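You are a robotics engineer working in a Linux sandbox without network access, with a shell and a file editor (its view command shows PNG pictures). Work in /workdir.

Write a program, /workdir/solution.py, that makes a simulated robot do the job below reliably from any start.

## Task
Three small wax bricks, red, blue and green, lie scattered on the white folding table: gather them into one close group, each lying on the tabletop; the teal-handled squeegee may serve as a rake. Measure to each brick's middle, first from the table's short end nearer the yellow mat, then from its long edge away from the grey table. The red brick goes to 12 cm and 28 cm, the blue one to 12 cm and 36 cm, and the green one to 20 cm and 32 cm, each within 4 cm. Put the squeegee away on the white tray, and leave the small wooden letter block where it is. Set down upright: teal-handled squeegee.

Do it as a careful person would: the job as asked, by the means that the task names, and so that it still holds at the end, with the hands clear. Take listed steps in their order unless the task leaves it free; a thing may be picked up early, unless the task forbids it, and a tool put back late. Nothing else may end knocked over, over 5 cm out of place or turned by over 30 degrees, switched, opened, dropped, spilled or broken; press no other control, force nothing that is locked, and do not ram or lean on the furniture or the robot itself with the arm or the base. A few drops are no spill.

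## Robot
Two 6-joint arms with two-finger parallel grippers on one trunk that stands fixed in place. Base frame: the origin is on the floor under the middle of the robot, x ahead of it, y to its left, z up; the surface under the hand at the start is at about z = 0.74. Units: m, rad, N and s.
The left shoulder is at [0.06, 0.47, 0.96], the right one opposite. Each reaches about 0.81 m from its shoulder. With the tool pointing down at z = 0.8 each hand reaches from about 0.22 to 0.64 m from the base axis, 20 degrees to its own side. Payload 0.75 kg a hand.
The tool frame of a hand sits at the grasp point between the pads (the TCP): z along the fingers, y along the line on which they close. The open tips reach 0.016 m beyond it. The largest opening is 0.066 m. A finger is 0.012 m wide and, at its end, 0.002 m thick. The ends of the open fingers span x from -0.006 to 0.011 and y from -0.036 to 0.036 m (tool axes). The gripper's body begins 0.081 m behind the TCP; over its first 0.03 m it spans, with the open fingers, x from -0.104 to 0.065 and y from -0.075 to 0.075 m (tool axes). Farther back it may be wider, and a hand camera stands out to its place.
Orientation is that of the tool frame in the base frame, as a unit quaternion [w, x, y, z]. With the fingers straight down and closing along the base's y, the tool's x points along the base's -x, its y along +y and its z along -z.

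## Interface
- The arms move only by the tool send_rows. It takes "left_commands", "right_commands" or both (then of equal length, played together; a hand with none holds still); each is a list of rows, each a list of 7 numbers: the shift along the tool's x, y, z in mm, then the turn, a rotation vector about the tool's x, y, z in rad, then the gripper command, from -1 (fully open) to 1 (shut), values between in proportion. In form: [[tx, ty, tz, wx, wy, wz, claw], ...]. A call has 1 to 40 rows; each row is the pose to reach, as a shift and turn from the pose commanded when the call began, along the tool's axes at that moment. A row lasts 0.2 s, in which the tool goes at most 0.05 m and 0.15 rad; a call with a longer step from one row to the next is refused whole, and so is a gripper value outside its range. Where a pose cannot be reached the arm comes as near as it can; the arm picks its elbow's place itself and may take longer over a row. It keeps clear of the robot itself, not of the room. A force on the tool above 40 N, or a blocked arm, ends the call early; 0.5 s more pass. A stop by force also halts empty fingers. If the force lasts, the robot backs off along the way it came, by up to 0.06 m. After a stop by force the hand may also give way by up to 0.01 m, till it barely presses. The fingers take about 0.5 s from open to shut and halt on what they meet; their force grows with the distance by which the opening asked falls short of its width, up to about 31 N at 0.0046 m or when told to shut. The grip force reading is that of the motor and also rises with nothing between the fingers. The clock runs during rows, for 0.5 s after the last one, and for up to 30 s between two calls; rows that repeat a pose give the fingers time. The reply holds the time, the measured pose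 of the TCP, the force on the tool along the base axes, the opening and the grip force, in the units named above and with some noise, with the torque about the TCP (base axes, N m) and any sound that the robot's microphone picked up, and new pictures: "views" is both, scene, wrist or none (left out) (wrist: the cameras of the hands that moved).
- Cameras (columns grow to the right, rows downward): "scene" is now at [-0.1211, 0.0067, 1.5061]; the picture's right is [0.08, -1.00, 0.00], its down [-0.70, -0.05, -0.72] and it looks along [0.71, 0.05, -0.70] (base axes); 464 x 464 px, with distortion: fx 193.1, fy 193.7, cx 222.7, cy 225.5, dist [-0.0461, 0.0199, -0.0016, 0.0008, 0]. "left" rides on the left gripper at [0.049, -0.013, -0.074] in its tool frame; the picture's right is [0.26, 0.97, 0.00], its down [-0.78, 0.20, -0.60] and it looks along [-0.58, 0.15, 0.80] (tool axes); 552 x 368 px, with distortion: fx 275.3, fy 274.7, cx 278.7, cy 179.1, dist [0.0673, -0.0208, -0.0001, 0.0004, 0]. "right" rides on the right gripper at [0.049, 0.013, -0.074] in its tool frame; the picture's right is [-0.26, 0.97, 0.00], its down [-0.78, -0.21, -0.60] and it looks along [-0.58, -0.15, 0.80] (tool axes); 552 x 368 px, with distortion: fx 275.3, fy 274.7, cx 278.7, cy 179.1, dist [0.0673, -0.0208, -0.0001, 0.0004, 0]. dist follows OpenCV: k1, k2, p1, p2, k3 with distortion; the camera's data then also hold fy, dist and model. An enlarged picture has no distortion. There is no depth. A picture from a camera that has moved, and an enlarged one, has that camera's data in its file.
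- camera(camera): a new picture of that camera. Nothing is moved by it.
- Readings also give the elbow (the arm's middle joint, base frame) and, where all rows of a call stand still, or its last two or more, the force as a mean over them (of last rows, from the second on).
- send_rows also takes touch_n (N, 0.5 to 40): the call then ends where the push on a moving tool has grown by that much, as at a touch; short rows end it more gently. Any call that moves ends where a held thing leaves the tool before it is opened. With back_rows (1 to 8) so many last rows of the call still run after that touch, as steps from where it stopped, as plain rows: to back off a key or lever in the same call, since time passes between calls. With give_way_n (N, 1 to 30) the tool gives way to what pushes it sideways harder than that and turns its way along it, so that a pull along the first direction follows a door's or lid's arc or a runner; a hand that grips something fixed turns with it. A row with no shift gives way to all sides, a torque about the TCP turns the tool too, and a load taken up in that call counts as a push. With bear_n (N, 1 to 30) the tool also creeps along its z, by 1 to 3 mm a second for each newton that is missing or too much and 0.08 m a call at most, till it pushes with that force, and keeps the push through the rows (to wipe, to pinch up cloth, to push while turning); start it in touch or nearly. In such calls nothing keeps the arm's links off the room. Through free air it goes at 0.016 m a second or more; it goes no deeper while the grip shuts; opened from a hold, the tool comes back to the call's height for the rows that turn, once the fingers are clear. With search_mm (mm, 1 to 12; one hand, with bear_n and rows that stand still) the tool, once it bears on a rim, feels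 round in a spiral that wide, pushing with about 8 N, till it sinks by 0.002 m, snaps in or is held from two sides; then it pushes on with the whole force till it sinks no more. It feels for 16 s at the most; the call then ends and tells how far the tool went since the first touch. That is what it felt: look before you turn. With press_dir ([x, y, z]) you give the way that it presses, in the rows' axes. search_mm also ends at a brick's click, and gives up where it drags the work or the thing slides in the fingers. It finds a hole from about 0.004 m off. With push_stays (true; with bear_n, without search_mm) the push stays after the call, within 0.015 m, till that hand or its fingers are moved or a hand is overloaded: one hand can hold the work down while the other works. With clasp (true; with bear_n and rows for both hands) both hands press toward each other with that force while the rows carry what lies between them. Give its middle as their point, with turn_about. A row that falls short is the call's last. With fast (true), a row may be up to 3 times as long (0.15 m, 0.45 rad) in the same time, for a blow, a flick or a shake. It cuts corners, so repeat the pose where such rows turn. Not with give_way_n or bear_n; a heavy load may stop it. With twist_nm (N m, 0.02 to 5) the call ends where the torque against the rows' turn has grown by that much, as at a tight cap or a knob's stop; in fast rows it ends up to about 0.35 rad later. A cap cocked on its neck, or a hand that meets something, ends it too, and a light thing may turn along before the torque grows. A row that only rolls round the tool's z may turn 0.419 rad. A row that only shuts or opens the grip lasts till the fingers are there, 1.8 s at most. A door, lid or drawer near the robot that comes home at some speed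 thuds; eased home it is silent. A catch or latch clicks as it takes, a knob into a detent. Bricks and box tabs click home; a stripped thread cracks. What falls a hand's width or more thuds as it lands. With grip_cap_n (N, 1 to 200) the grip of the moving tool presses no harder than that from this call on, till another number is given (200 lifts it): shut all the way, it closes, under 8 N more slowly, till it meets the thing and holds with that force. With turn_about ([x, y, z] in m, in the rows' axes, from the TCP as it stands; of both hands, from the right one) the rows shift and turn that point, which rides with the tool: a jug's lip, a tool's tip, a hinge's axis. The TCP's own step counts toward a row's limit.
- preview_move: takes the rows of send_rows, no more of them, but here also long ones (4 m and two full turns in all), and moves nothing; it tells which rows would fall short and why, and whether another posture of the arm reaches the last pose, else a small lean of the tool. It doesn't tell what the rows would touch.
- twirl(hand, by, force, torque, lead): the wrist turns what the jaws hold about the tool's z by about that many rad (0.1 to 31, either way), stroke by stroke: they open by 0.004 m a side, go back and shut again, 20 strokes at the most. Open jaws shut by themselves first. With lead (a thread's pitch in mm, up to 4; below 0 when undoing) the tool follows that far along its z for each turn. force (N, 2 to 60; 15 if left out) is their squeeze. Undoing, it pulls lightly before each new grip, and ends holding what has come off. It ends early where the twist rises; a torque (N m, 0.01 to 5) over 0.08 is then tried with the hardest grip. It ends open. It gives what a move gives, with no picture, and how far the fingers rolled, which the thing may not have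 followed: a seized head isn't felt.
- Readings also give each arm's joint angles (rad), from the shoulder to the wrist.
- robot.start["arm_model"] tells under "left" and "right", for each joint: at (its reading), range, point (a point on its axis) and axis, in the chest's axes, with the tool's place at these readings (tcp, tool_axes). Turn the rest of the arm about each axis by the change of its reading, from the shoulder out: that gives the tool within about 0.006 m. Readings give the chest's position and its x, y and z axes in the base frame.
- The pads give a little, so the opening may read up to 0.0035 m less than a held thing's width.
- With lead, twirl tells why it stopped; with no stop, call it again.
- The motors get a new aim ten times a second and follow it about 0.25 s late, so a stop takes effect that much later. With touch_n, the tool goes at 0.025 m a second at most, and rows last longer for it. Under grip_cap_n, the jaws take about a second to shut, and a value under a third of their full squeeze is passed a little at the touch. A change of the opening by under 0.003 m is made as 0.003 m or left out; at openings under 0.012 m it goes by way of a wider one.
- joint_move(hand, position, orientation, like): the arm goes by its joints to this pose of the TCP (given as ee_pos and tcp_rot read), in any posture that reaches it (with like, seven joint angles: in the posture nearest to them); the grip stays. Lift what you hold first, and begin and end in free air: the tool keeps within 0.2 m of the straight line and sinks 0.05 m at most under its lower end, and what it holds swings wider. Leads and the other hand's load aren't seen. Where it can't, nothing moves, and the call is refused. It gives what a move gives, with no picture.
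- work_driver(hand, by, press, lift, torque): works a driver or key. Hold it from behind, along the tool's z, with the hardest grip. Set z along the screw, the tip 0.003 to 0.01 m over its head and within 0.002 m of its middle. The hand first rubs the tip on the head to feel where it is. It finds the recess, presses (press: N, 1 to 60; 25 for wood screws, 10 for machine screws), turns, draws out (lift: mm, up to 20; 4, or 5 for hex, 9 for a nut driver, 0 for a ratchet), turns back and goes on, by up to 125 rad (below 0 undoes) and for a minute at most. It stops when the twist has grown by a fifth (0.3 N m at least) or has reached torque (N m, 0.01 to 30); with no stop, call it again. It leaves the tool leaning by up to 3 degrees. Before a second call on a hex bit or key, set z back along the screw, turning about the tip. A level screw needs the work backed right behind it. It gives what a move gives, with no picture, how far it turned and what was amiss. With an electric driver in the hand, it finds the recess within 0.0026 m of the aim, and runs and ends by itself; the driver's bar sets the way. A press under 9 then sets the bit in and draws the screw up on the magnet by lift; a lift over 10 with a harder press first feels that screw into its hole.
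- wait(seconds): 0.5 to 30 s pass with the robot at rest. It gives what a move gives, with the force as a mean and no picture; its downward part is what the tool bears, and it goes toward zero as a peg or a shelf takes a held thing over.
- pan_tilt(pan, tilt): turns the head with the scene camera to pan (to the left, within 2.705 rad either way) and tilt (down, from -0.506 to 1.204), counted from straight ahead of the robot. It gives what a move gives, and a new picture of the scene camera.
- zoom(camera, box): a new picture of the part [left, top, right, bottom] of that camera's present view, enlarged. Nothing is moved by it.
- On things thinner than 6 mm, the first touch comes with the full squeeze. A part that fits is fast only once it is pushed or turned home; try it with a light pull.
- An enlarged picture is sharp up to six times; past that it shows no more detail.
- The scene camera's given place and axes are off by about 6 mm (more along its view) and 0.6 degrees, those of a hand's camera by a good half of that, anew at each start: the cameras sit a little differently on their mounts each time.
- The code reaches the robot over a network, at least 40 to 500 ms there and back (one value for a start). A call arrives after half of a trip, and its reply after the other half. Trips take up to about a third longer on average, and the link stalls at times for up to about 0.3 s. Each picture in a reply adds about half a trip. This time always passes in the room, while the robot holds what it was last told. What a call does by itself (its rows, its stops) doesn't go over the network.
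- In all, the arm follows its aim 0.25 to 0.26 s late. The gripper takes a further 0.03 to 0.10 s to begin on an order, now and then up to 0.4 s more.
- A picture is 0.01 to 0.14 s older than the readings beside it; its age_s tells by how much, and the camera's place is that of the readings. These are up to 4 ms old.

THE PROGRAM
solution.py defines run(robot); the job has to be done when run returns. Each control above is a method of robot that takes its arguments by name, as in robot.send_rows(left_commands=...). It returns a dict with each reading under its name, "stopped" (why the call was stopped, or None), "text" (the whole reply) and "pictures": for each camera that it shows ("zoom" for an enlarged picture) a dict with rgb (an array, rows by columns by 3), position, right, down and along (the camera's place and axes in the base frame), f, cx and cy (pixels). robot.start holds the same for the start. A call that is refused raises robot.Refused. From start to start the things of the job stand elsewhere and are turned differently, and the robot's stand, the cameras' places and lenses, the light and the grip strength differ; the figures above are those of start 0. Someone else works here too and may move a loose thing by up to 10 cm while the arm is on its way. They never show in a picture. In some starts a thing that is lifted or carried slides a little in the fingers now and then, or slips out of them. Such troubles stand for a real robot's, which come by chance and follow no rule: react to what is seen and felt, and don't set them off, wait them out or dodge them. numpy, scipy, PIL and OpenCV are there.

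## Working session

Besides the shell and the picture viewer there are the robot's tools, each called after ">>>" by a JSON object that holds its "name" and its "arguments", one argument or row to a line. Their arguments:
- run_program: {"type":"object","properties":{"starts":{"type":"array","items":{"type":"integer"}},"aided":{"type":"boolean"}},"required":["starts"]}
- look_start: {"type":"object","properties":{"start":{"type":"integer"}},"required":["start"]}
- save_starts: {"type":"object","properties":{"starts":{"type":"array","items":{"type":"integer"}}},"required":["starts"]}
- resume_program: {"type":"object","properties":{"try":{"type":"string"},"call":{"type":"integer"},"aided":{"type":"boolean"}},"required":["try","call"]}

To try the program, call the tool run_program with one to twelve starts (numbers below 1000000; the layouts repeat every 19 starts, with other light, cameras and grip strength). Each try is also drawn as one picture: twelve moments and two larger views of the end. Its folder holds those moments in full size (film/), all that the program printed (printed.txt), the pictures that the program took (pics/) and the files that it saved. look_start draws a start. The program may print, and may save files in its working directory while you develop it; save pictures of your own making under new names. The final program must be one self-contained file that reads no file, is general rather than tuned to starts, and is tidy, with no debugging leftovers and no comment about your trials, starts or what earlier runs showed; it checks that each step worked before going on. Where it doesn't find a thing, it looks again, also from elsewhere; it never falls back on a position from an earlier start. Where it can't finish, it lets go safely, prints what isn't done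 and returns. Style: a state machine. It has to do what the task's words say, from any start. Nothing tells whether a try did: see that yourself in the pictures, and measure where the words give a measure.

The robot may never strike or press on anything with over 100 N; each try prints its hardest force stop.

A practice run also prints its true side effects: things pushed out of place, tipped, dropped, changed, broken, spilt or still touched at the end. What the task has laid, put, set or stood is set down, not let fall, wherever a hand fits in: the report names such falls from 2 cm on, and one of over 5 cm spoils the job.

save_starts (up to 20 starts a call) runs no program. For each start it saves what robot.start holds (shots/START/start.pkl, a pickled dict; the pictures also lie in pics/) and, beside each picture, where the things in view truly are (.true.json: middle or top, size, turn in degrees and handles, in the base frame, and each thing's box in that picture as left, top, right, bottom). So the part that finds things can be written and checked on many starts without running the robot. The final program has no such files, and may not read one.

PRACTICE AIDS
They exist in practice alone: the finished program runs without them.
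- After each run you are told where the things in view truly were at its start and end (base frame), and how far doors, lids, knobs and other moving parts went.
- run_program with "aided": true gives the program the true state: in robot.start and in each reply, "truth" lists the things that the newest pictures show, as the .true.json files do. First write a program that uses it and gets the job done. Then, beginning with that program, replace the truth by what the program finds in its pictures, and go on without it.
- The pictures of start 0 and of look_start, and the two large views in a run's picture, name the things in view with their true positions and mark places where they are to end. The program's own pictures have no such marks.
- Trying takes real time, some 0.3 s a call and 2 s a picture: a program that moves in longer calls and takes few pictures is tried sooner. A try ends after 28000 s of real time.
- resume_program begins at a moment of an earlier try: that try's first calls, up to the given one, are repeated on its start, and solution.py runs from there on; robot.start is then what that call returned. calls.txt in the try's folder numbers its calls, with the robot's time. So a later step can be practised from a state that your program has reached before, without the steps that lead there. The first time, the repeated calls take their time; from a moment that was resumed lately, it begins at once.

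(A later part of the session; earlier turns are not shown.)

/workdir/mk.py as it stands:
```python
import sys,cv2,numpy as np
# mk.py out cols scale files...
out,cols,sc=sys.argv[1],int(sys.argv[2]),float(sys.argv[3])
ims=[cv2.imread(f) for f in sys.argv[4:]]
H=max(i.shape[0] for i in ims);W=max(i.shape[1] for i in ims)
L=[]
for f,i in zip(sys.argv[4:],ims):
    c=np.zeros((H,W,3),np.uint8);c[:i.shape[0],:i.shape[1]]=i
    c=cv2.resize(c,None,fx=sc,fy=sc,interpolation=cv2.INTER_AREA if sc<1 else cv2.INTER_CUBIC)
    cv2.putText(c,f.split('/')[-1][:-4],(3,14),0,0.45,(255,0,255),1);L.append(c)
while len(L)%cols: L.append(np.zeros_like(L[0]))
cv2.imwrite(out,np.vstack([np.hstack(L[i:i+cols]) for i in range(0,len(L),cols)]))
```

```bash
cd /workdir; ls; cat > kin.py <<'E'
import numpy as np
from scipy.spatial.transform import Rotation as Rot
def quat(q): return Rot.from_quat([q[1],q[2],q[3],q[0]]).as_matrix()
def rotv(w): return Rot.from_rotvec(w).as_matrix()
def logm(R): return Rot.from_matrix(R).as_rotvec()
J6=[0,1,3,4,5,6]
class Kin:
    def __init__(s,start,h):
        m=start['arm_model'][h]; C=np.array(start['chest axes']).T; o=np.array(start['chest position'])
        s.at=np.array(m['at'])[J6]; s.range=np.array(m['range'])[J6]
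        s.pt=np.array(m['point'])[J6]@C.T+o; s.ax=np.array(m['axis'])[J6]@C.T
        s.ax/=np.linalg.norm(s.ax,axis=1)[:,None]
        s.tcp=C@m['tcp']+o; s.R=Rot.from_matrix(C@np.array(m['tool_axes']).T).as_matrix()
    def fk(s,q):
        R=np.eye(3); t=np.zeros(3); P=[];A=[]
        for p,a,d in zip(s.pt,s.ax,q-s.at):
            P.append(R@p+t);A.append(R@a)
            Q=rotv(a*d); t=t+R@(p-Q@p); R=R@Q
        p=R@s.tcp+t; A=np.array(A)
        return p,R@s.R,np.vstack([np.cross(A,p-np.array(P)).T,A.T]),np.array(P)
    def ik(s,p,R,q):
        q=q.copy()
        for i in range(40):
            p1,R1,J,_=s.fk(q); e=np.r_[p-p1,logm(R@R1.T)]
            if np.abs(e).max()<1e-5: break
            d=np.linalg.solve(J.T@J+1e-5*np.eye(6),J.T@e); q+=d*min(1,0.4/np.abs(d).max())
        return q,np.abs(e).max()
E
cat > explore_tail.py <<'E'
import pickle
def tool(yaw,tilt=0):
    return (Rot.from_euler('z',yaw,degrees=True)*Rot.from_euler('y',180-tilt,degrees=True)).as_matrix()
def run(robot):
    rng=np.random.default_rng(0)
    log=[]; last=robot.start
    K={h:Kin(robot.start,h) for h in('left','right')}
    cmd={h:(np.array(last[h+'_ee_pos']),quat(last[h+'_tcp_rot'])) for h in K}
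    def go(T,views='none'):
        rows={};n=1;D={}
        for h,(p,R) in T.items():
            p0,R0=cmd[h]; D[h]=(R0.T@(p-p0),logm(R0.T@R))
            n=max(n,int(np.ceil(max(np.linalg.norm(D[h][0])/0.03,np.linalg.norm(D[h][1])/0.12))))
        for h,(d,w) in D.items():
            rows[h+'_commands']=[[float(v) for v in [*(d*1000*i/n),*(w*i/n),-1]] for i in range(1,n+1)]
            cmd[h]=T[h]
        r=robot.send_rows(**rows,views=views)
        if r['stopped']: print('stopped',r['stopped'])
        log.append((dict(cmd),r))
    for k in range(9):
        T={}
        for h,sg in(('left',1),('right',-1)):
            tilt=[0,0,20,35,0,30,0,15,0][k]
            r=[0.45,0.55,0.6,0.65,0.35,0.62,0.5,0.52,0.42][k]; az=-sg*np.radians([35,25,25,25,45,22,35,30,40][k])
            p=np.array([0.06+r*np.cos(az),sg*0.47+r*np.sin(az),0.88])
            T[h]=(p,tool(np.degrees(az)+(rng.uniform(-70,70) if tilt==0 else rng.uniform(-15,15)),tilt))
        go(T,'wrist')
        for j in range(8):
            go({h:(p+rng.normal(size=3)*[0.008,0.008,0.012]+[0,0,0.01],rotv(rng.normal(size=3)*0.02)@R) for h,(p,R) in T.items()})
    pickle.dump((robot.start,log),open('log.pkl','wb'))
E
cat kin.py explore_tail.py > solution.py
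```

```text
camerr.py
mk.py
mont.py
my
pics
reach.py
runs
shots
solution.py
start0
tab.py
```

>>> {"name": "run_program", "arguments": {
  "starts": [0,3,10],
  "aided": true
}}

```text
start 0: the program ran to its end; ended at 97 s after 81 calls; force stops 0; side effects: none; picture: runs/004_start0/film.png
truly, at the start (base frame, m): encaustic wax cake middle [0.565, 0.02, 0.749], turned -35.0 degrees; white folding table top [1.09, -0.05, 0.74], turned 180.0 degrees; encaustic wax cake middle [0.505, -0.299, 0.749], turned -147.0 degrees; encaustic wax cake middle [0.626, 0.146, 0.749], turned 74.0 degrees; teal-handled squeegee middle [0.387, -0.364, 0.775], turned -168.0 degrees; gesso tray middle [0.385, 0.244, 0.749], turned -24.0 degrees; paint jar lid middle [0.569, 0.388, 0.9], turned 114.0 degrees; paint jar middle [0.569, 0.388, 0.865], turned 114.0 degrees; paint jar lid middle [0.57, 0.388, 0.817], turned 105.0 degrees; paint jar lid middle [0.477, 0.455, 0.9], turned 114.0 degrees; wood type letter A middle [0.673, -0.23, 0.751], turned 180.0 degrees; paint jar middle [0.477, 0.455, 0.865], turned 114.0 degrees; paint jar middle [0.57, 0.388, 0.782], turned 105.0 degrees; paint jar lid middle [0.478, 0.455, 0.817], turned 105.0 degrees; paint jar middle [0.478, 0.455, 0.782], turned 105.0 degrees; paint jar lid middle [0.602, 0.502, 0.9], turned 114.0 degrees
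truly, at the end (base frame, m): encaustic wax cake middle [0.565, 0.02, 0.749], turned -35.0 degrees; white folding table top [1.09, -0.05, 0.74], turned 180.0 degrees; encaustic wax cake middle [0.505, -0.299, 0.749], turned -147.0 degrees; encaustic wax cake middle [0.626, 0.146, 0.749], turned 74.0 degrees; teal-handled squeegee middle [0.387, -0.364, 0.775], turned -168.0 degrees; gesso tray middle [0.385, 0.244, 0.749], turned -24.0 degrees; paint jar middle [0.569, 0.388, 0.865], turned 114.0 degrees; paint jar middle [0.477, 0.455, 0.865], turned 114.0 degrees; paint jar lid middle [0.477, 0.455, 0.9], turned 114.0 degrees; paint jar lid middle [0.57, 0.388, 0.817], turned 105.0 degrees; paint jar lid middle [0.478, 0.455, 0.817], turned 105.0 degrees; paint jar middle [0.57, 0.388, 0.782], turned 105.0 degrees; paint jar middle [0.478, 0.455, 0.782], turned 105.0 degrees; wood type letter A middle [0.673, -0.23, 0.751], turned 180.0 degrees; paint jar middle [0.602, 0.502, 0.865], turned 114.0 degrees; paint jar lid middle [0.602, 0.502, 0.9], turned 114.0 degrees

start 3: the program ran to its end; ended at 91 s after 81 calls; force stops 0; side effects: none; picture: runs/004_start3/film.png
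truly, at the start (base frame, m): encaustic wax cake middle [0.668, -0.18, 0.749], turned 68.0 degrees; white folding table top [1.19, -0.1, 0.74], turned 180.0 degrees; encaustic wax cake middle [0.568, -0.353, 0.749], turned -152.0 degrees; encaustic wax cake middle [0.385, -0.019, 0.749], turned -161.0 degrees; teal-handled squeegee middle [0.44, -0.361, 0.775], turned -72.0 degrees; gesso tray middle [0.405, 0.174, 0.749], turned 170.0 degrees; wood type letter A middle [0.636, -0.28, 0.751], turned 180.0 degrees
truly, at the end (base frame, m): encaustic wax cake middle [0.668, -0.18, 0.749], turned 68.0 degrees; white folding table top [1.19, -0.1, 0.74], turned 180.0 degrees; encaustic wax cake middle [0.568, -0.353, 0.749], turned -152.0 degrees; encaustic wax cake middle [0.385, -0.019, 0.749], turned -161.0 degrees; teal-handled squeegee middle [0.44, -0.361, 0.775], turned -72.0 degrees; gesso tray middle [0.405, 0.174, 0.749], turned 170.0 degrees; paint jar middle [0.577, 0.405, 0.865], turned 114.0 degrees; paint jar lid middle [0.577, 0.405, 0.9], turned 114.0 degrees; paint jar lid middle [0.578, 0.405, 0.817], turned 105.0 degrees; wood type letter A middle [0.636, -0.28, 0.751], turned 180.0 degrees; paint jar middle [0.578, 0.405, 0.782], turned 105.0 degrees; paint jar middle [0.67, 0.342, 0.865], turned 113.0 degrees; paint jar lid middle [0.67, 0.342, 0.9], turned 113.0 degrees; paint jar lid middle [0.67, 0.338, 0.817], turned 105.0 degrees; paint jar middle [0.67, 0.338, 0.782], turned 105.0 degrees; paint jar lid middle [0.702, 0.452, 0.9], turned 114.0 degrees

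start 10: the program ran to its end; ended at 100 s after 81 calls; force stops 0; side effects: none; picture: runs/004_start10/film.png
truly, at the start (base frame, m): encaustic wax cake middle [0.599, -0.064, 0.749], turned 17.0 degrees; white folding table top [1.14, 0.05, 0.74], turned 180.0 degrees; encaustic wax cake middle [0.548, -0.191, 0.749], turned 107.0 degrees; encaustic wax cake middle [0.638, 0.077, 0.749], turned 38.0 degrees; teal-handled squeegee middle [0.332, -0.252, 0.775], turned 53.0 degrees; gesso tray middle [0.394, 0.225, 0.749], turned 158.0 degrees; wood type letter A middle [0.63, -0.161, 0.751], turned 180.0 degrees; paint jar middle [0.619, 0.488, 0.865], turned 114.0 degrees; paint jar lid middle [0.527, 0.555, 0.9], turned 114.0 degrees; paint jar lid middle [0.62, 0.488, 0.817], turned 105.0 degrees; paint jar middle [0.527, 0.555, 0.865], turned 114.0 degrees; paint jar lid middle [0.528, 0.555, 0.817], turned 105.0 degrees; paint jar middle [0.62, 0.488, 0.782], turned 105.0 degrees; paint jar middle [0.528, 0.555, 0.782], turned 105.0 degrees
truly, at the end (base frame, m): encaustic wax cake middle [0.599, -0.064, 0.749], turned 17.0 degrees; white folding table top [1.14, 0.05, 0.74], turned 180.0 degrees; encaustic wax cake middle [0.548, -0.191, 0.749], turned 107.0 degrees; encaustic wax cake middle [0.638, 0.077, 0.749], turned 38.0 degrees; teal-handled squeegee middle [0.332, -0.252, 0.775], turned 53.0 degrees; gesso tray middle [0.394, 0.225, 0.749], turned 158.0 degrees; wood type letter A middle [0.63, -0.161, 0.751], turned 180.0 degrees; paint jar lid middle [0.619, 0.488, 0.9], turned 114.0 degrees; paint jar middle [0.619, 0.488, 0.865], turned 114.0 degrees; paint jar lid middle [0.62, 0.488, 0.817], turned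 105.0 degrees; paint jar lid middle [0.527, 0.555, 0.9], turned 114.0 degrees; paint jar middle [0.527, 0.555, 0.865], turned 114.0 degrees; paint jar lid middle [0.528, 0.555, 0.817], turned 105.0 degrees; paint jar middle [0.62, 0.488, 0.782], turned 105.0 degrees; paint jar middle [0.528, 0.555, 0.782], turned 105.0 degrees
```

```bash
cd /workdir; cat > jm.py <<'E'
import pickle,numpy as np
from kin import *
np.set_printoptions(precision=3,suppress=True,linewidth=170)
for s in (0,3,10):
    st,log=pickle.load(open(f'runs/004_start{s}/log.pkl','rb'))
    for h in('left','right'):
        K=Kin(st,h); E=[];T=[];DQ=[];FE=[];Q=[]; qp=K.at
        for cmd,r in log:
            q=np.array(r[h+'_joint angles'])[J6]
            p,R,J,P=K.fk(q); pm=np.array(r[h+'_ee_pos']); Rm=quat(r[h+'_tcp_rot'])
            FE.append(np.linalg.norm(p-pm))
            qm,_=K.ik(pm,Rm,q); qc,e=K.ik(*cmd[h],q)
            E.append(qc-qm); T.append(J.T@np.r_[r[h+'_wrist_force'],r[h+'_ft_torque']]); DQ.append(qm-qp); qp=qm;Q.append(qm)
        E,T,DQ,Q=map(np.array,(E,T,DQ,Q))
        print(s,h,'fk err',np.max(FE))
        for j in range(6):
            A=np.c_[T[:,j],np.ones(len(T))]; c=np.linalg.lstsq(A,E[:,j],rcond=None)[0]
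            up=DQ[:,j]>0.006; dn=DQ[:,j]<-0.006
            print(f'  j{j} e up {1e3*E[up,j].mean():6.1f}±{1e3*E[up,j].std():4.1f} dn {1e3*E[dn,j].mean():6.1f}±{1e3*E[dn,j].std():4.1f} | tau up {T[up,j].mean():5.2f}±{T[up,j].std():4.2f} dn {T[dn,j].mean():5.2f}±{T[dn,j].std():4.2f} | e=c*tau {1e3*c} res {1e3*(A@c-E[:,j]).std():.1f}')
E
python3 jm.py
```

```text
0 left fk err 0.001046140867360406
  j0 e up    5.0± 1.8 dn   -0.9± 2.3 | tau up -0.34±0.32 dn  0.23±0.29 | e=c*tau [-3.574  2.086] res 3.1
  j1 e up   15.0± 5.7 dn  -27.7± 8.5 | tau up  1.47±1.83 dn  0.49±1.68 | e=c*tau [  1.58  -11.761] res 19.1
  j2 e up   10.8± 6.9 dn   -9.5± 5.8 | tau up -5.10±1.40 dn  5.05±1.57 | e=c*tau [-1.883  0.438] res 6.7
  j3 e up   -4.8± 4.5 dn  -11.8± 6.1 | tau up -0.07±0.14 dn  0.07±0.16 | e=c*tau [-14.335  -8.505] res 5.9
  j4 e up    3.3± 5.0 dn   -9.2± 5.1 | tau up  1.25±3.09 dn -2.30±2.57 | e=c*tau [ 1.093 -2.027] res 6.8
  j5 e up    8.8± 5.0 dn   -0.3± 4.4 | tau up  0.01±0.06 dn  0.02±0.05 | e=c*tau [-6.412  4.833] res 6.2
0 right fk err 0.0011022748922196856
  j0 e up    2.4± 1.8 dn   -3.4± 2.1 | tau up -0.15±0.33 dn  0.28±0.41 | e=c*tau [-3.276 -0.449] res 3.0
  j1 e up    8.8± 6.0 dn  -30.5± 9.2 | tau up  1.26±2.25 dn  0.41±1.77 | e=c*tau [  2.181 -17.668] res 17.9
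  j2 e up   14.0± 5.0 dn   -6.5± 6.0 | tau up -5.54±1.53 dn  5.51±1.85 | e=c*tau [-1.773  3.59 ] res 5.3
  j3 e up    1.0± 4.8 dn   -6.9± 4.7 | tau up -0.05±0.14 dn  0.07±0.14 | e=c*tau [-14.103  -2.6  ] res 5.6
  j4 e up    0.8± 5.0 dn  -11.0± 5.2 | tau up  0.94±3.31 dn -2.07±3.33 | e=c*tau [ 0.761 -4.43 ] res 6.9
  j5 e up    4.3± 4.5 dn   -3.2± 4.3 | tau up  0.00±0.05 dn -0.01±0.05 | e=c*tau [8.471 0.67 ] res 6.0
3 left fk err 0.0011624460444698244
  j0 e up    5.1± 1.8 dn   -0.6± 3.3 | tau up -0.13±0.46 dn  0.32±0.56 | e=c*tau [-3.712  2.646] res 3.0
  j1 e up   17.6± 4.0 dn  -25.2±11.8 | tau up  1.15±2.10 dn  0.22±1.53 | e=c*tau [ 0.043 -7.947] res 20.1
  j2 e up    4.4± 4.3 dn  -16.9± 5.5 | tau up -5.02±1.18 dn  4.87±1.53 | e=c*tau [-2.047 -6.026] res 5.1
  j3 e up  -11.2± 4.9 dn  -19.2± 6.2 | tau up -0.06±0.14 dn  0.08±0.12 | e=c*tau [-21.8   -14.875] res 5.9
  j4 e up    7.2± 6.0 dn   -4.8± 4.7 | tau up  1.14±3.00 dn -2.18±2.49 | e=c*tau [1.187 1.841] res 6.9
  j5 e up   10.6± 3.8 dn    3.2± 4.4 | tau up  0.01±0.06 dn  0.02±0.07 | e=c*tau [8.697 7.023] res 5.3
3 right fk err 0.0012682935834191858
  j0 e up    2.3± 2.1 dn   -4.1± 1.5 | tau up -0.22±0.41 dn  0.34±0.44 | e=c*tau [-3.673 -0.727] res 2.9
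  j1 e up    7.8± 3.8 dn  -31.2± 5.4 | tau up  1.33±1.94 dn  0.21±1.60 | e=c*tau [  1.715 -17.358] res 17.0
  j2 e up   13.9± 6.5 dn   -5.2± 7.7 | tau up -5.26±2.09 dn  5.28±1.49 | e=c*tau [-1.758  4.049] res 6.5
  j3 e up   10.0± 4.2 dn    3.0± 4.6 | tau up -0.00±0.13 dn  0.02±0.15 | e=c*tau [-5.35   6.623] res 5.4
  j4 e up    0.9± 5.9 dn  -10.6± 4.3 | tau up  0.91±3.09 dn -2.25±3.07 | e=c*tau [ 0.592 -4.279] res 7.4
  j5 e up    0.7± 4.5 dn   -8.4± 5.4 | tau up  0.01±0.06 dn -0.00±0.05 | e=c*tau [ 6.136 -3.577] res 6.4
10 left fk err 0.0010869813529322168
  j0 e up    5.6± 2.0 dn   -1.8± 2.2 | tau up -0.33±0.40 dn  0.39±0.43 | e=c*tau [-4.951  2.235] res 3.2
  j1 e up   12.7± 3.8 dn  -23.9± 7.2 | tau up  1.03±2.20 dn  0.23±1.73 | e=c*tau [ 1.435 -9.897] res 16.9
  j2 e up    7.5± 4.9 dn  -13.6± 5.6 | tau up -4.92±1.30 dn  5.12±1.42 | e=c*tau [-1.931 -2.529] res 5.7
  j3 e up   -1.7± 3.9 dn   -9.5± 5.7 | tau up -0.02±0.17 dn  0.02±0.16 | e=c*tau [-5.5   -5.841] res 6.1
  j4 e up    4.2± 5.0 dn   -9.2± 5.5 | tau up  1.45±2.89 dn -1.89±2.61 | e=c*tau [ 0.976 -1.755] res 7.6
  j5 e up    9.3± 4.3 dn   -1.2± 4.4 | tau up -0.02±0.05 dn  0.01±0.05 | e=c*tau [-12.165   4.422] res 6.4
10 right fk err 0.001242666240577522
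  j0 e up    2.2± 1.7 dn   -3.1± 1.6 | tau up -0.21±0.27 dn  0.31±0.46 | e=c*tau [-3.18  -0.383] res 2.5
  j1 e up    6.5± 5.4 dn  -29.8± 7.3 | tau up  1.39±2.09 dn -0.04±1.48 | e=c*tau [  1.953 -16.494] res 16.4
  j2 e up   13.0± 6.2 dn   -6.8± 4.6 | tau up -5.07±1.32 dn  5.38±1.60 | e=c*tau [-1.803  3.115] res 5.7
  j3 e up    0.6± 4.4 dn   -6.7± 3.8 | tau up -0.01±0.14 dn  0.04±0.13 | e=c*tau [-7.165 -2.588] res 5.2
  j4 e up    1.3± 4.4 dn  -10.5± 5.5 | tau up  1.12±3.01 dn -1.73±2.98 | e=c*tau [ 0.753 -4.208] res 7.1
  j5 e up    5.5± 3.8 dn   -3.5± 3.8 | tau up -0.01±0.04 dn  0.01±0.04 | e=c*tau [-14.101   1.689] res 5.9
```

```bash
cd /workdir; cat > jm2.py <<'E'
import pickle,numpy as np
from kin import *
np.set_printoptions(precision=0,suppress=True,linewidth=170)
st,log=pickle.load(open(f'runs/004_start0/log.pkl','rb'))
h='right'
K=Kin(st,h); qp=np.array(st[h+'_joint angles'])[J6]
for i,(cmd,r) in enumerate(log[:45]):
    q=np.array(r[h+'_joint angles'])[J6]
    p,R,J,P=K.fk(q)
    qc,e=K.ik(*cmd[h],q)
    f=lambda v:' '.join(f'{x:5.0f}' for x in v)
    print(f'{i:2d} r={np.hypot(p[0]-.06,p[1]+.47):.2f} dq',f((q-qp)*1e3),' e',f((qc-q)*1e3),' F',f(r[h+'_wrist_force']), f'{r["clock"]:.1f}'); qp=q
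E
python3 jm2.py; P=runs/004_start3/pics; ls $P | grep png | tr '\n' ' '
```

```text
 0 r=0.45 dq  -113   173   -47     2  -132  -159  e    -2    15    -7    -2   -10    -4  F   -14    -9     0 1.7
 1 r=0.44 dq     0   -11    65   -25   -68     7  e    -2   -31    13    -6    -8     8  F    17    12    -3 2.8
 2 r=0.45 dq    10    32  -102    35    85    -3  e     2    15   -11     6     4    -3  F   -15   -11    -2 3.8
 3 r=0.45 dq     0     3     7    -9     2    -2  e    -2   -30    13    -5   -12     8  F    16    13    -3 4.7
 4 r=0.45 dq   -37    -7   -22    48    59   -75  e    -5   -31    -6     5     2    -7  F    -2    -0   -10 5.8
 5 r=0.46 dq    34     9    12   -61   -75   103  e     4    14     8    -7   -11    10  F     1     0     5 6.9
 6 r=0.45 dq   -53    -7    23    31    23   -75  e    -5   -29    14     4    -5    -5  F    17    10    -5 7.9
 7 r=0.45 dq    44     0     0   -49   -16    39  e     3   -21    20    -8   -20     8  F    15    10     0 8.9
 8 r=0.45 dq   -11   -19    19    44    -7    -4  e    -4   -27    13     5    -2    -5  F    16    12    -3 9.9
 9 r=0.55 dq  -162   361  -622    -7   250    94  e    -1    12   -18    -9    11     4  F   -26   -11    -3 11.7
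10 r=0.55 dq     7     9    35    -2   -54     7  e     4    -8    24    -5   -16     6  F    10     4     5 12.8
11 r=0.56 dq    -3    24  -164    10   145    25  e    -1    12   -16    -1     8     4  F   -29   -13    -4 14.0
12 r=0.54 dq    -2   -30   142     9   -77   -47  e    -2   -43    16    -1   -10    -5  F    29    14    -1 14.9
13 r=0.55 dq     5    -5   -32   -43    -4    38  e     3    -7    -7    -6    -2    -2  F   -19   -10    -5 16.0
14 r=0.54 dq   -19    -2    44     5   -14    14  e    -5   -36     7     0    -4     2  F    30    14    -1 17.1
15 r=0.54 dq   -16    -5   -75    36    95   -65  e    -3    -7   -17     2     9    -1  F   -18    -7    -5 18.1
16 r=0.53 dq    37     4    89   -27   -69    46  e     4   -38    19   -10   -12     6  F    27    13    -0 19.0
17 r=0.53 dq   -12   -47    43     1   -22   -47  e    -3   -41    12    -1    -2    -4  F    26    12     0 20.0
18 r=0.60 dq    15     1    48   -38  -416  -491  e    -1    -3    15    -4   -17    -4  F     5     2     4 22.0
19 r=0.60 dq    -1    -1   -42   -14    42   -31  e    -6     4     4    -6   -11    -7  F   -26   -11    -2 23.3
20 r=0.60 dq   -16     3    92    63   -96    29  e    -6   -30    17     2   -18     2  F    22    11     2 24.4
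21 r=0.59 dq     3    -2   -29   -40    79   -45  e     4   -10    -8   -15    -1    -2  F   -15    -7    -5 25.4
22 r=0.61 dq     0    28  -149     7   103     5  e    -3    13   -15    -3     5     8  F   -26   -12    -3 26.3
23 r=0.60 dq    -7     0    86     1   -96     7  e    -3   -45    19     2   -18    -4  F    29    15    -2 27.5
24 r=0.60 dq    37    -3    61   -49   -68    79  e     1   -36     6    -7    -5    -0  F    26    12    -2 28.6
25 r=0.60 dq   -35    -2    15    69    -4   -72  e    -2   -32    10    -2    -5    -0  F    24    11    -2 29.9
26 r=0.59 dq    33     0   -19   -55    42    26  e     4   -14   -14   -10     7     7  F   -12    -7    -5 31.0
27 r=0.65 dq   -71    17    -5   285  -283  -513  e    -0    10   -11     0   -10     1  F   -21    -8     1 32.6
28 r=0.64 dq   -53     0    23    33     0   -56  e     0   -35     5    -3     3     1  F    24    10    -5 34.0
29 r=0.66 dq    47    27   -65   -31    -3    39  e     3     9   -15    -6     1     1  F   -24   -11     0 35.3
30 r=0.65 dq     2     3    -5   -35    26    75  e     4   -24     3    -6     5     1  F    13     5    -2 36.2
31 r=0.65 dq   -31    11   -23    73    31  -100  e    -1     3    -4    -4     0    -1  F   -27   -10    -0 37.2
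32 r=0.64 dq    70     3    25   -84    -3   117  e     3   -41    16    -7   -10     2  F    26    12    -3 38.4
33 r=0.65 dq   -35    -2   -14    11   -19   -42  e    -3    -5    -9    -7    -6     2  F   -19    -8    -0 39.4
34 r=0.64 dq   -11   -56    85    78   -12   -82  e    -1   -37     5    -3    -3    -0  F    26    10    -3 40.4
35 r=0.64 dq     4     0     5   -21   -32    42  e     2    -3    13    -6   -13     2  F    11     4     5 41.3
36 r=0.35 dq   396  -584   866  -249   295  -673  e     4   -22    16    -3    -5    -4  F    12    11    -4 44.5
37 r=0.35 dq    12    -9    47     7   -73   -14  e     1   -22    13     4   -15    -8  F    13    12    -3 45.7
38 r=0.33 dq   -47   -52    35   -11    38   -42  e    -4   -19    11    -3     3    -5  F    12    10    -5 46.6
39 r=0.36 dq    -5    70  -112    11    58    10  e    -2    15    -4     5    -5     7  F   -11    -9    -1 47.6
40 r=0.35 dq    84   -18     9   -11    24    63  e     4   -21    12     5    -0    -1  F    11    12    -5 48.8
41 r=0.35 dq   -53    -5     2    12     4   -42  e    -7   -20    -1    10    -1    -8  F     4     5    -8 49.7
42 r=0.33 dq    -9   -33    96    16   -74   -21  e    -8   -21    14    12   -10   -17  F    12    12    -2 50.9
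43 r=0.36 dq    37    -2   -77   -12    30    58  e     4    13   -10     1     4    -1  F    -9   -11    -2 52.0
44 r=0.34 dq   -26     0    30    -2     7   -35  e    -5     8     7     4     4    -7  F     3     3     4 53.0
000_left.png 000_right.png 000_scene.png 001_left.png 001_right.png 011_left.png 011_right.png 022_left.png 022_right.png 033_left.png 033_right.png 043_left.png 043_right.png 054_left.png 054_right.png 065_left.png 065_right.png 076_left.png 076_right.png 087_left.png 087_right.png 
```

```bash
cd /workdir; cat > col.py <<'E'
import json,pickle,numpy as np,cv2
from camerr import proj
def white(rgb):
    f=cv2.resize(rgb,None,fx=.25,fy=.25,interpolation=cv2.INTER_AREA).reshape(-1,3).astype(float)
    lum=f.mean(1); sat=(f.max(1)-f.min(1))/(f.max(1)+1)
    g=f[sat<0.25]; l=lum[sat<0.25]
    return np.median(g[l>=np.percentile(l,75)],0)
S={}
for s in range(19):
    d=pickle.load(open(f'shots/{s}/start.pkl','rb'))
    for c in ['scene','left','right']:
        p=d['pictures'][c]; rgb=p['rgb']; w=white(rgb)
        T=json.load(open(f'shots/{s}/pics/000_{c}.true.json'))['things']
        hsv=cv2.cvtColor((rgb/w*0.8).astype(np.float32),cv2.COLOR_RGB2HSV)
        for t in T:
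            if 'box' not in t or 'jar' in t['name'] or 'tray' in t['name']: continue
            l,tp,r,b=[max(0,v) for v in t['box']]; a=hsv[tp:b,l:r].reshape(-1,3)
            a=a[(a[:,1]>0.35)&(a[:,2]>0.12)]
            if len(a)<(30 if c=='scene' else 300): continue
            h=(a[:,0]+30)%360-30; m=np.median(h)
            k=t['name'][:4]+('' if 'wax' not in t['name'] else 'R' if m<20 else 'G' if m<150 else 'B')
            S.setdefault((k,c=='scene'),[]).append([*np.percentile(h,[10,50,90]),*np.percentile(a[:,1],[10,50]),*np.percentile(a[:,2],[10,50,90])])
        if c!='right' and s<6: print(s,c,w)
np.set_printoptions(precision=2,suppress=True,linewidth=170)
for k in sorted(S): a=np.array(S[k]); print(k,len(a),'\n  min',a.min(0),'\n  max',a.max(0))
E
python3 col.py; P=runs/004_start3/pics; python3 mk.py my/a.png 4 0.7 $P/0{01,11,22,33,43,54}_{left,right}.png
```

```text
0 scene [197. 186. 166.]
0 left [205. 198. 188.]
1 scene [202. 188. 166.]
1 left [191. 183. 171.]
2 scene [196. 197. 194.]
2 left [218. 213. 212.]
3 scene [227. 214. 194.]
3 left [225. 218. 209.]
4 scene [181. 180. 174.]
4 left [211. 215. 223.]
5 scene [179. 176. 171.]
5 left [209. 203. 204.]
('encaB', False) 20 
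  min [204.55 205.64 207.43   0.44   0.52   0.34   0.66   0.69] 
  max [206.57 207.31 210.     0.52   0.62   0.57   0.78   0.79]
('encaB', True) 19 
  min [205.04 206.14 207.21   0.38   0.48   0.17   0.53   0.75] 
  max [210.35 211.66 212.74   0.47   0.59   0.52   0.86   0.94]
('encaG', False) 11 
  min [88.58 94.28 95.68  0.36  0.38  0.2   0.24  0.43] 
  max [ 95.63  97.59 100.08   0.39   0.43   0.41   0.49   0.53]
('encaG', True) 5 
  min [ 86.99  96.28 100.01   0.35   0.38   0.26   0.5    0.52] 
  max [ 97.66 100.01 101.95   0.36   0.4    0.36   0.55   0.57]
('encaR', False) 21 
  min [-5.42 -4.45 -3.83  0.46  0.57  0.34  0.46  0.69] 
  max [-2.9  -1.43  1.39  0.58  0.66  0.62  0.79  0.8 ]
('encaR', True) 19 
  min [-9.53 -6.88 -5.92  0.42  0.53  0.29  0.63  0.72] 
  max [-3.82 -3.17 -0.39  0.5   0.6   0.6   0.79  0.88]
('teal', False) 15 
  min [ 36.07 186.98 188.23   0.41   0.47   0.27   0.31   0.32] 
  max [188.61 190.48 191.99   0.51   0.57   0.51   0.54   0.56]
('teal', True) 19 
  min [186.57 188.34 189.5    0.38   0.47   0.28   0.35   0.53] 
  max [191.82 193.77 196.06   0.46   0.56   0.38   0.59   0.65]
('wood', False) 17 
  min [23.48 26.39 27.73  0.37  0.46  0.21  0.3   0.52] 
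  max [26.58 28.46 30.27  0.4   0.56  0.39  0.52  0.59]
('wood', True) 11 
  min [21.37 25.07 27.68  0.36  0.39  0.24  0.28  0.35] 
  max [26.49 28.16 31.29  0.38  0.51  0.37  0.46  0.61]
```

View /workdir/my/a.png

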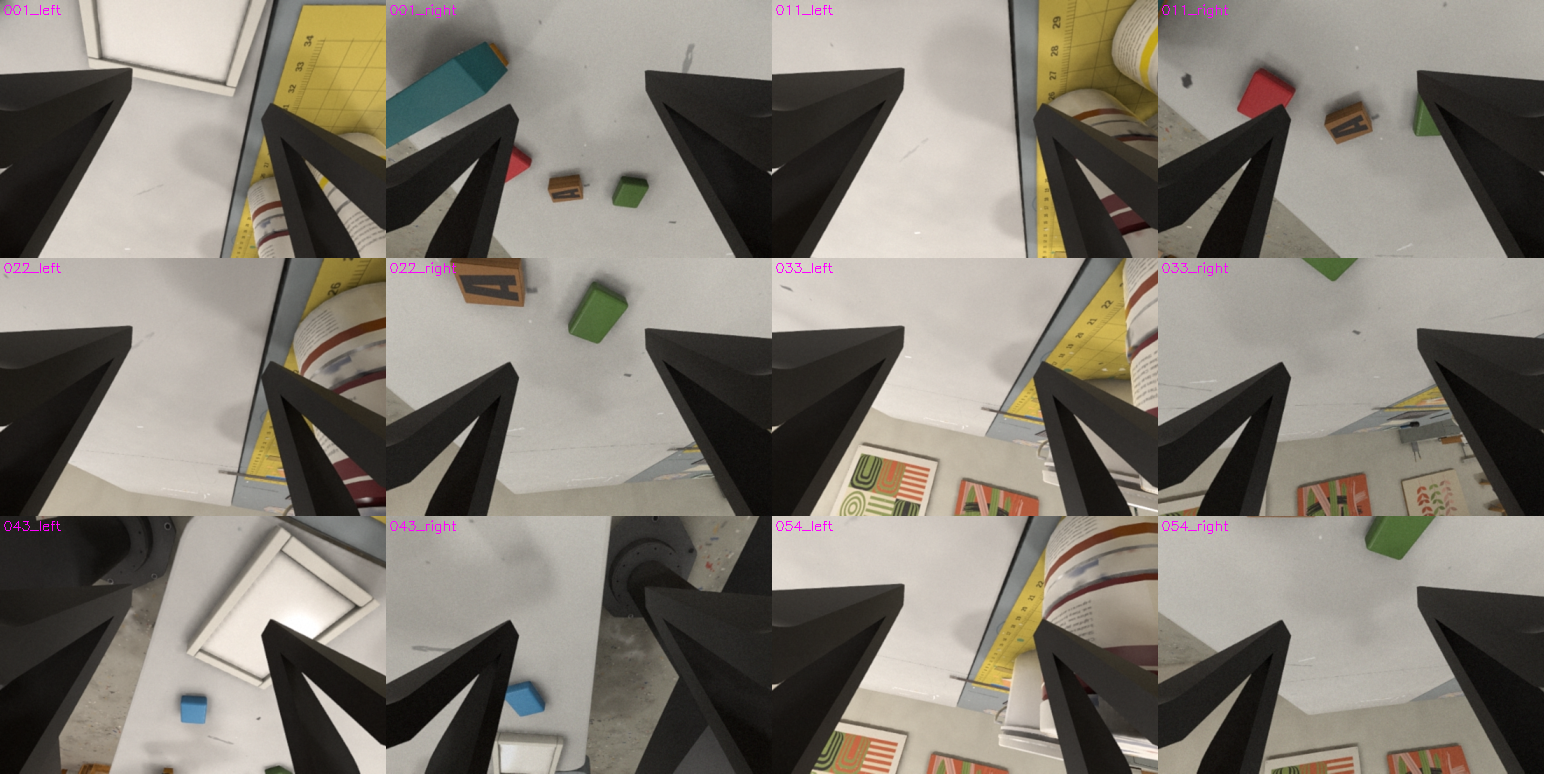

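```bash
cd /workdir; cat > p0_head.py <<'E'
import cv2
import numpy as np
from scipy.optimize import least_squares
from scipy.spatial.transform import Rotation

UP = np.array([0.0, 0.0, 1.0])
TABLE_Z = 0.74


# ------------------------------------------------------------------ geometry

def turn(vector):
    return Rotation.from_rotvec(vector).as_matrix()


def turn_of(matrix):
    return Rotation.from_matrix(matrix).as_rotvec()


def yawed(angle):
    return turn(UP * angle)


def heading_of(vector):
    return float(np.arctan2(vector[1], vector[0]))


def towards(angle):
    return np.array([np.cos(angle), np.sin(angle), 0.0])


def wrap(angle, period=2 * np.pi):
    return (angle + period / 2) % period - period / 2


def tool_axes(heading, lean=0.0):
    """Fingers down and leaning along `heading`, the way the hand's camera looks."""
    return yawed(heading) @ turn([0.0, np.pi - lean, 0.0])


def flat_distance(a, b):
    return float(np.hypot(a[0] - b[0], a[1] - b[1]))
E
cat > p2_arm.py <<'E'


# ----------------------------------------------------------------------- arm

class Arm:
    """Kinematics and motion of one arm, with the joints' friction taken up ahead of each move."""

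    JOINTS = [0, 1, 3, 4, 5, 6]
    FULL_OPENING = 0.066
    WRIST_TO_TCP = 0.2
    WRIST_REACH = 0.588

    def __init__(self, robot, side):
        self.robot, self.side = robot, side
        start = robot.start
        model = start["arm_model"][side]
        chest, origin = np.array(start["chest axes"]).T, np.array(start["chest position"])
        self.zero = np.array(model["at"])[self.JOINTS]
        self.limits = np.array(model["range"])[self.JOINTS]
        self.points = np.array(model["point"])[self.JOINTS] @ chest.T + origin
        axes = np.array(model["axis"])[self.JOINTS] @ chest.T
        self.axes = axes / np.linalg.norm(axes, axis=1, keepdims=True)
        self.tcp_zero = chest @ model["tcp"] + origin
        self.rot_zero = Rotation.from_matrix(chest @ np.array(model["tool_axes"]).T).as_matrix()
        self.shoulder = self.points[1]
        self.slack = np.zeros(6)
        self.claw = -1.0
        self.read(start)

    def read(self, reply):
        w, x, y, z = reply[self.side + "_tcp_rot"]
        self.pos = np.array(reply[self.side + "_ee_pos"])
        self.rot = Rotation.from_quat([x, y, z, w]).as_matrix()
        self.joints = np.array(reply[self.side + "_joint angles"])[self.JOINTS]
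        self.opening = reply[self.side + "_opening"]
        self.stopped = reply["stopped"]
        self.reply = reply

    def forward(self, joints):
        """The tool's place and axes, and the Jacobian."""
        rot, shift, points, axes = np.eye(3), np.zeros(3), [], []
        for point, axis, step in zip(self.points, self.axes, turn(self.axes * (joints - self.zero)[:, None])):
            points.append(rot @ point + shift)
            axes.append(rot @ axis)
            shift = shift + rot @ (point - step @ point)
            rot = rot @ step
        pos = rot @ self.tcp_zero + shift
        return pos, rot @ self.rot_zero, np.vstack([np.cross(axes, pos - np.array(points)).T, np.array(axes).T])

    def inverse(self, pos, rot, seed):
        joints = seed.copy()
        for _ in range(40):
            p, r, jacobian = self.forward(joints)
            error = np.r_[pos - p, turn_of(rot @ r.T)]
            if np.abs(error).max() < 2e-5:
                break
            step = np.linalg.solve(jacobian.T @ jacobian + 1e-6 * np.eye(6), jacobian.T @ error)
            joints += step * min(1.0, 0.4 / np.abs(step).max())
            joints[2] = max(joints[2], 0.15)
        return joints

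    def stretch(self, pos, rot):
        return float(np.linalg.norm(pos - self.WRIST_TO_TCP * rot[:, 2] - self.shoulder))

    def posture(self, pos, rot):
        """Joint angles for a pose, elbow up and wrist bent down; None where it is out of reach."""
        if not 0.17 < self.stretch(pos, rot) < self.WRIST_REACH + 0.012:
            return None
        wrist = pos - self.WRIST_TO_TCP * rot[:, 2]
        swing = wrap(heading_of(wrist - self.shoulder) - heading_of(self.points[4] - self.shoulder))
        seed = self.zero.copy()
        seed[0] += swing * self.axes[0, 2]
        seed[5] += turn_of((yawed(swing) @ self.rot_zero).T @ rot)[2] * (self.axes[5] @ self.rot_zero[:, 2])
        joints = self.inverse(pos, rot, seed)
        joints[[3, 5]] = wrap(joints[[3, 5]])
        inside = np.all(joints > self.limits[:, 0] + 0.05) and np.all(joints < self.limits[:, 1] - 0.05)
        return joints if inside and joints[4] > 0.15 and abs(joints[3]) < 1.6 else None

    def _slack_range(self, pos):
        """How far each joint's command must lead before the joint follows, backward and forward."""
        shoulder = 0.002 + 0.052 * min(flat_distance(pos, self.shoulder), 0.58)
        return (-np.array([0.002, shoulder, 0.008, 0.003, 0.004, 0.003]),
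                np.array([0.002, 0.010, 0.010, 0.003, 0.004, 0.003]))

    def _send(self, rows, **options):
        rows = [[float(v) for v in row] for row in rows]
        self.read(self.robot.send_rows(**{self.side + "_commands": rows}, **options))

    def move(self, pos, rot, pace=0.03, **options):
        """A straight move at `pace` m a row. False where it is out of reach or was stopped."""
        goal = self.posture(pos, rot)
        if goal is None:
            return False
        joints = start = self.inverse(self.pos, self.rot, self.joints)
        count = int(max(np.linalg.norm(pos - self.pos) / pace, np.abs(goal - start)[[0, 3, 5]].sum() / 0.11,
                        np.linalg.norm(turn_of(self.rot.T @ rot)) / 0.09)) + 1
        aims = [self.forward(joints + self.slack)[:2]]
        for share in np.arange(1, count + 1) / count:
            between = start + share * (goal - start)
            place = self.pos + share * (pos - self.pos)
            reached = self.inverse(place, self.forward(between)[1], joints)
            self.slack = np.clip(self.slack + 12 * (reached - joints), *self._slack_range(place))
            joints = reached
            aim = self.forward(joints + self.slack)[:2]
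            leap = max(np.linalg.norm(aim[0] - aims[-1][0]) / 0.045, np.linalg.norm(turn_of(aims[-1][1].T @ aim[1])) / 0.135)
            (p, r), parts = aims[-1], int(leap) + 1
            aims += [(p + (aim[0] - p) * k / parts, r @ turn(turn_of(r.T @ aim[1]) * k / parts)) for k in range(1, parts + 1)]
        for first in range(0, len(aims) - 1, 20):
            p, r = aims[first]
            self._send([[*(1000 * r.T @ (q - p)), *turn_of(r.T @ s), self.claw] for q, s in aims[first + 1:first + 21]], **options)
            if self.stopped:
                self.slack[:] = 0.0
                return False
        return True

    def settle(self, pos, rot, within=0.002, pace=0.03):
        """Move, and correct what the soft joints leave over."""
        for _ in range(4):
            if not self.move(pos, rot, pace):
                return False
            if np.linalg.norm(self.pos - pos) < within:
                break
        return True

    def set_opening(self, width, **options):
        self.claw = float(np.clip(1 - 2 * width / self.FULL_OPENING, -1, 1))
        self._send([[0] * 6 + [self.claw]] * 2, **options)
E
cat > t_move.py <<'E'

def run(robot):
    np.set_printoptions(precision=1,suppress=True,linewidth=200)
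    rng=np.random.default_rng(1)
    A=Arm(robot,'right')
    def go(tag,p,R,pace=0.03):
        ok=A.move(p,R,pace)
        print(f'{tag:8s} st={A.stretch(p,R):.3f}',ok,A.stopped,'err',(A.pos-p)*1000,np.degrees(turn_of(A.rot@R.T)),'F',np.array(A.reply['right_wrist_force']),A.joints[2])
    for r,lean,dh in [(0.35,0,1),(0.5,0,-2.0),(0.56,0,2.5),(0.66,0.6,0),(0.69,0.7,0.1),(0.70,0.7,0),(0.71,0.7,0),(0.72,0.7,0),(0.64,0.7,0.8)]:
        az=0.45; R=tool_axes(az+dh,lean); p=A.shoulder+r*towards(az); p[2]=0.86
        go('hover',p-0.07*R[:,2],R); go('again',p-0.07*R[:,2],R)
        p=p+rng.normal(size=3)*0.005
        go('mid',p-0.03*R[:,2],R,0.015); go('again',p-0.03*R[:,2],R)
        go('down',p,R,0.01); go('again',p,R)
        go('up',p+0.03*UP-0.02*towards(az),R,0.015)
E
cat p0_head.py p2_arm.py t_move.py > solution.py
```

```text
(no output)
```

>>> {"name": "run_program", "arguments": {
  "starts": [7]
}}

```text
start 7: the program ran to its end; ended at 111 s after 68 calls; force stops 1, the hardest at 40 N; side effects: none; picture: runs/005_start7/film.png
truly, at the start (base frame, m): encaustic wax cake middle [0.691, -0.217, 0.749], turned 31.0 degrees; white folding table top [1.14, -0.15, 0.74], turned 180.0 degrees; encaustic wax cake middle [0.513, -0.461, 0.749], turned -74.0 degrees; encaustic wax cake middle [0.486, -0.052, 0.749], turned -125.0 degrees; teal-handled squeegee middle [0.297, -0.359, 0.775], turned -24.0 degrees; gesso tray middle [0.362, 0.144, 0.749], turned -6.0 degrees; wood type letter A middle [0.63, -0.309, 0.751], turned 180.0 degrees; paint jar lid middle [0.619, 0.288, 0.9], turned 114.0 degrees; paint jar lid middle [0.527, 0.355, 0.9], turned 114.0 degrees; paint jar middle [0.619, 0.288, 0.865], turned 114.0 degrees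; paint jar middle [0.527, 0.355, 0.865], turned 114.0 degrees; paint jar lid middle [0.62, 0.288, 0.817], turned 105.0 degrees; paint jar middle [0.62, 0.288, 0.782], turned 105.0 degrees; paint jar middle [0.528, 0.355, 0.782], turned 105.0 degrees
truly, at the end (base frame, m): encaustic wax cake middle [0.691, -0.217, 0.749], turned 31.0 degrees; white folding table top [1.14, -0.15, 0.74], turned 180.0 degrees; encaustic wax cake middle [0.513, -0.461, 0.749], turned -74.0 degrees; encaustic wax cake middle [0.486, -0.052, 0.749], turned -125.0 degrees; teal-handled squeegee middle [0.297, -0.359, 0.775], turned -24.0 degrees; gesso tray middle [0.362, 0.144, 0.749], turned -6.0 degrees; wood type letter A middle [0.63, -0.309, 0.751], turned 180.0 degrees; paint jar lid middle [0.619, 0.288, 0.9], turned 114.0 degrees; paint jar lid middle [0.527, 0.355, 0.9], turned 114.0 degrees; paint jar middle [0.619, 0.288, 0.865], turned 114.0 degrees; paint jar middle [0.527, 0.355, 0.865], turned 114.0 degrees; paint jar lid middle [0.62, 0.288, 0.817], turned 105.0 degrees; paint jar lid middle [0.528, 0.355, 0.817], turned 105.0 degrees; paint jar middle [0.62, 0.288, 0.782], turned 105.0 degrees; paint jar middle [0.528, 0.355, 0.782], turned 105.0 degrees
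err [-2.   0.6  4.5] [ 0.3 -0.2  0.1] F [-25.7 -11.9  -0.5] 0.998
again    st=0.560 True None err [ 1.5 -0.3 -0.2] [ 0.  -0.1 -0.2] F [-25.7 -12.8  -0.1] 0.977
down     st=0.576 True None err [-0.7  1.5 -0. ] [-0.2 -0.2  0.1] F [-28.6 -14.8   1.2] 0.824
again    st=0.576 True None err [-0.2  1.5 -0.6] [0.2 0.3 0.2] F [-30.2 -14.9   0.3] 0.812
up       st=0.560 True None err [-1.9 -2.1 -2.5] [-0.2  0.4 -0.1] F [29.  14.1 -2.4] 0.991
hover    st=0.547 True None err [ 1.7 -1.4  0.5] [-0.1  0.  -0.1] F [26.2 11.5 -1.2] 1.08
again    st=0.547 True None err [-0.3  0.6 -0.8] [ 0.1 -0.1  0.1] F [27.5 12.7 -1.4] 1.093
mid      st=0.563 True None err [-1.4 -0.   5. ] [ 0.  -0.5  0. ] F [-25.2 -12.9  -1.4] 0.969
again    st=0.563 True None err [0.4 1.9 0.4] [ 0.5 -0.   0.2] F [-26.7 -11.8  -0.4] 0.948
down     st=0.580 True None err [ 0.9 -0.6 -0.8] [-0.2  0.1 -0.3] F [-30.5 -15.3   1.3] 0.777
again    st=0.580 True None err [ 0.9  0.2 -2.4] [ 0.   0.3 -0.4] F [32.1 16.1 -3.6] 0.773
up       st=0.563 True None err [-1.1 -0.5 -1.2] [-0.1  0.2  0.3] F [29.5 15.  -2.4] 0.958
hover    st=0.556 True None err [-0.7  0.3 -0.2] [ 0.1 -0.4  0.2] F [25.2 11.8 -2.5] 1.025
again    st=0.556 True None err [-0.  -0.5  3.3] [-0.3 -0.2 -0. ] F [-25.7 -12.3  -1.3] 1.011
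mid      st=0.579 True None err [1.5 0.3 0.5] [ 0.1 -0.3 -0.2] F [-29.2 -14.2  -0.9] 0.785
again    st=0.579 True None err [-2.7 -0.3 -7.8] [-0.1  1.  -0.2] F [32.8 17.3 -3.7] 0.798
down     st=0.596 True None err [1.4 0.5 7.2] [ 0.2 -0.7  0.4] F [-34.4 -15.8  -0.9] 0.564
again    st=0.596 True None err [-0.9  0.7 -1.5] [-0.1  0.1 -0.1] F [-8.6 -4.9  3. ] 0.565
up       st=0.580 False stopped in row 3 (right hand): the force on the tool passed its limit at 40 N (the readings are from after the stop); the commanded pose is now the measured one err [  8.6   4.8 -35. ] [-0.7  1.2 -0.1] F [-29.3 -16.    0.4] 0.674
hover    st=0.544 True None err [ 0.7  0.3 -7.2] [0.  0.5 0. ] F [26.   7.  -3.5] 1.103
again    st=0.544 True None err [-0.2 -0.5  0.1] [-0.1 -0.1 -0.1] F [25.6  6.3 -3.4] 1.108
mid      st=0.537 True None err [0.5 0.3 3.9] [ 0.4 -0.   0. ] F [6.1 0.3 5.6] 1.154
again    st=0.537 True None err [ 0.1 -0.1 -1.7] [-0.3 -0.3 -0. ] F [5.9 0.7 5. ] 1.166
down     st=0.545 True None err [0.7 0.2 0.9] [-0.   0.1  0.1] F [-22.5  -6.4   3.9] 1.094
again    st=0.545 True None err [0.4 1.4 0.5] [0.1 0.  0.2] F [20.3  3.9 -3.2] 1.096
up       st=0.529 True None err [-2.6  1.5 -2.5] [-0.1 -0.   0. ] F [22.8  7.3 -5. ] 1.232
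```

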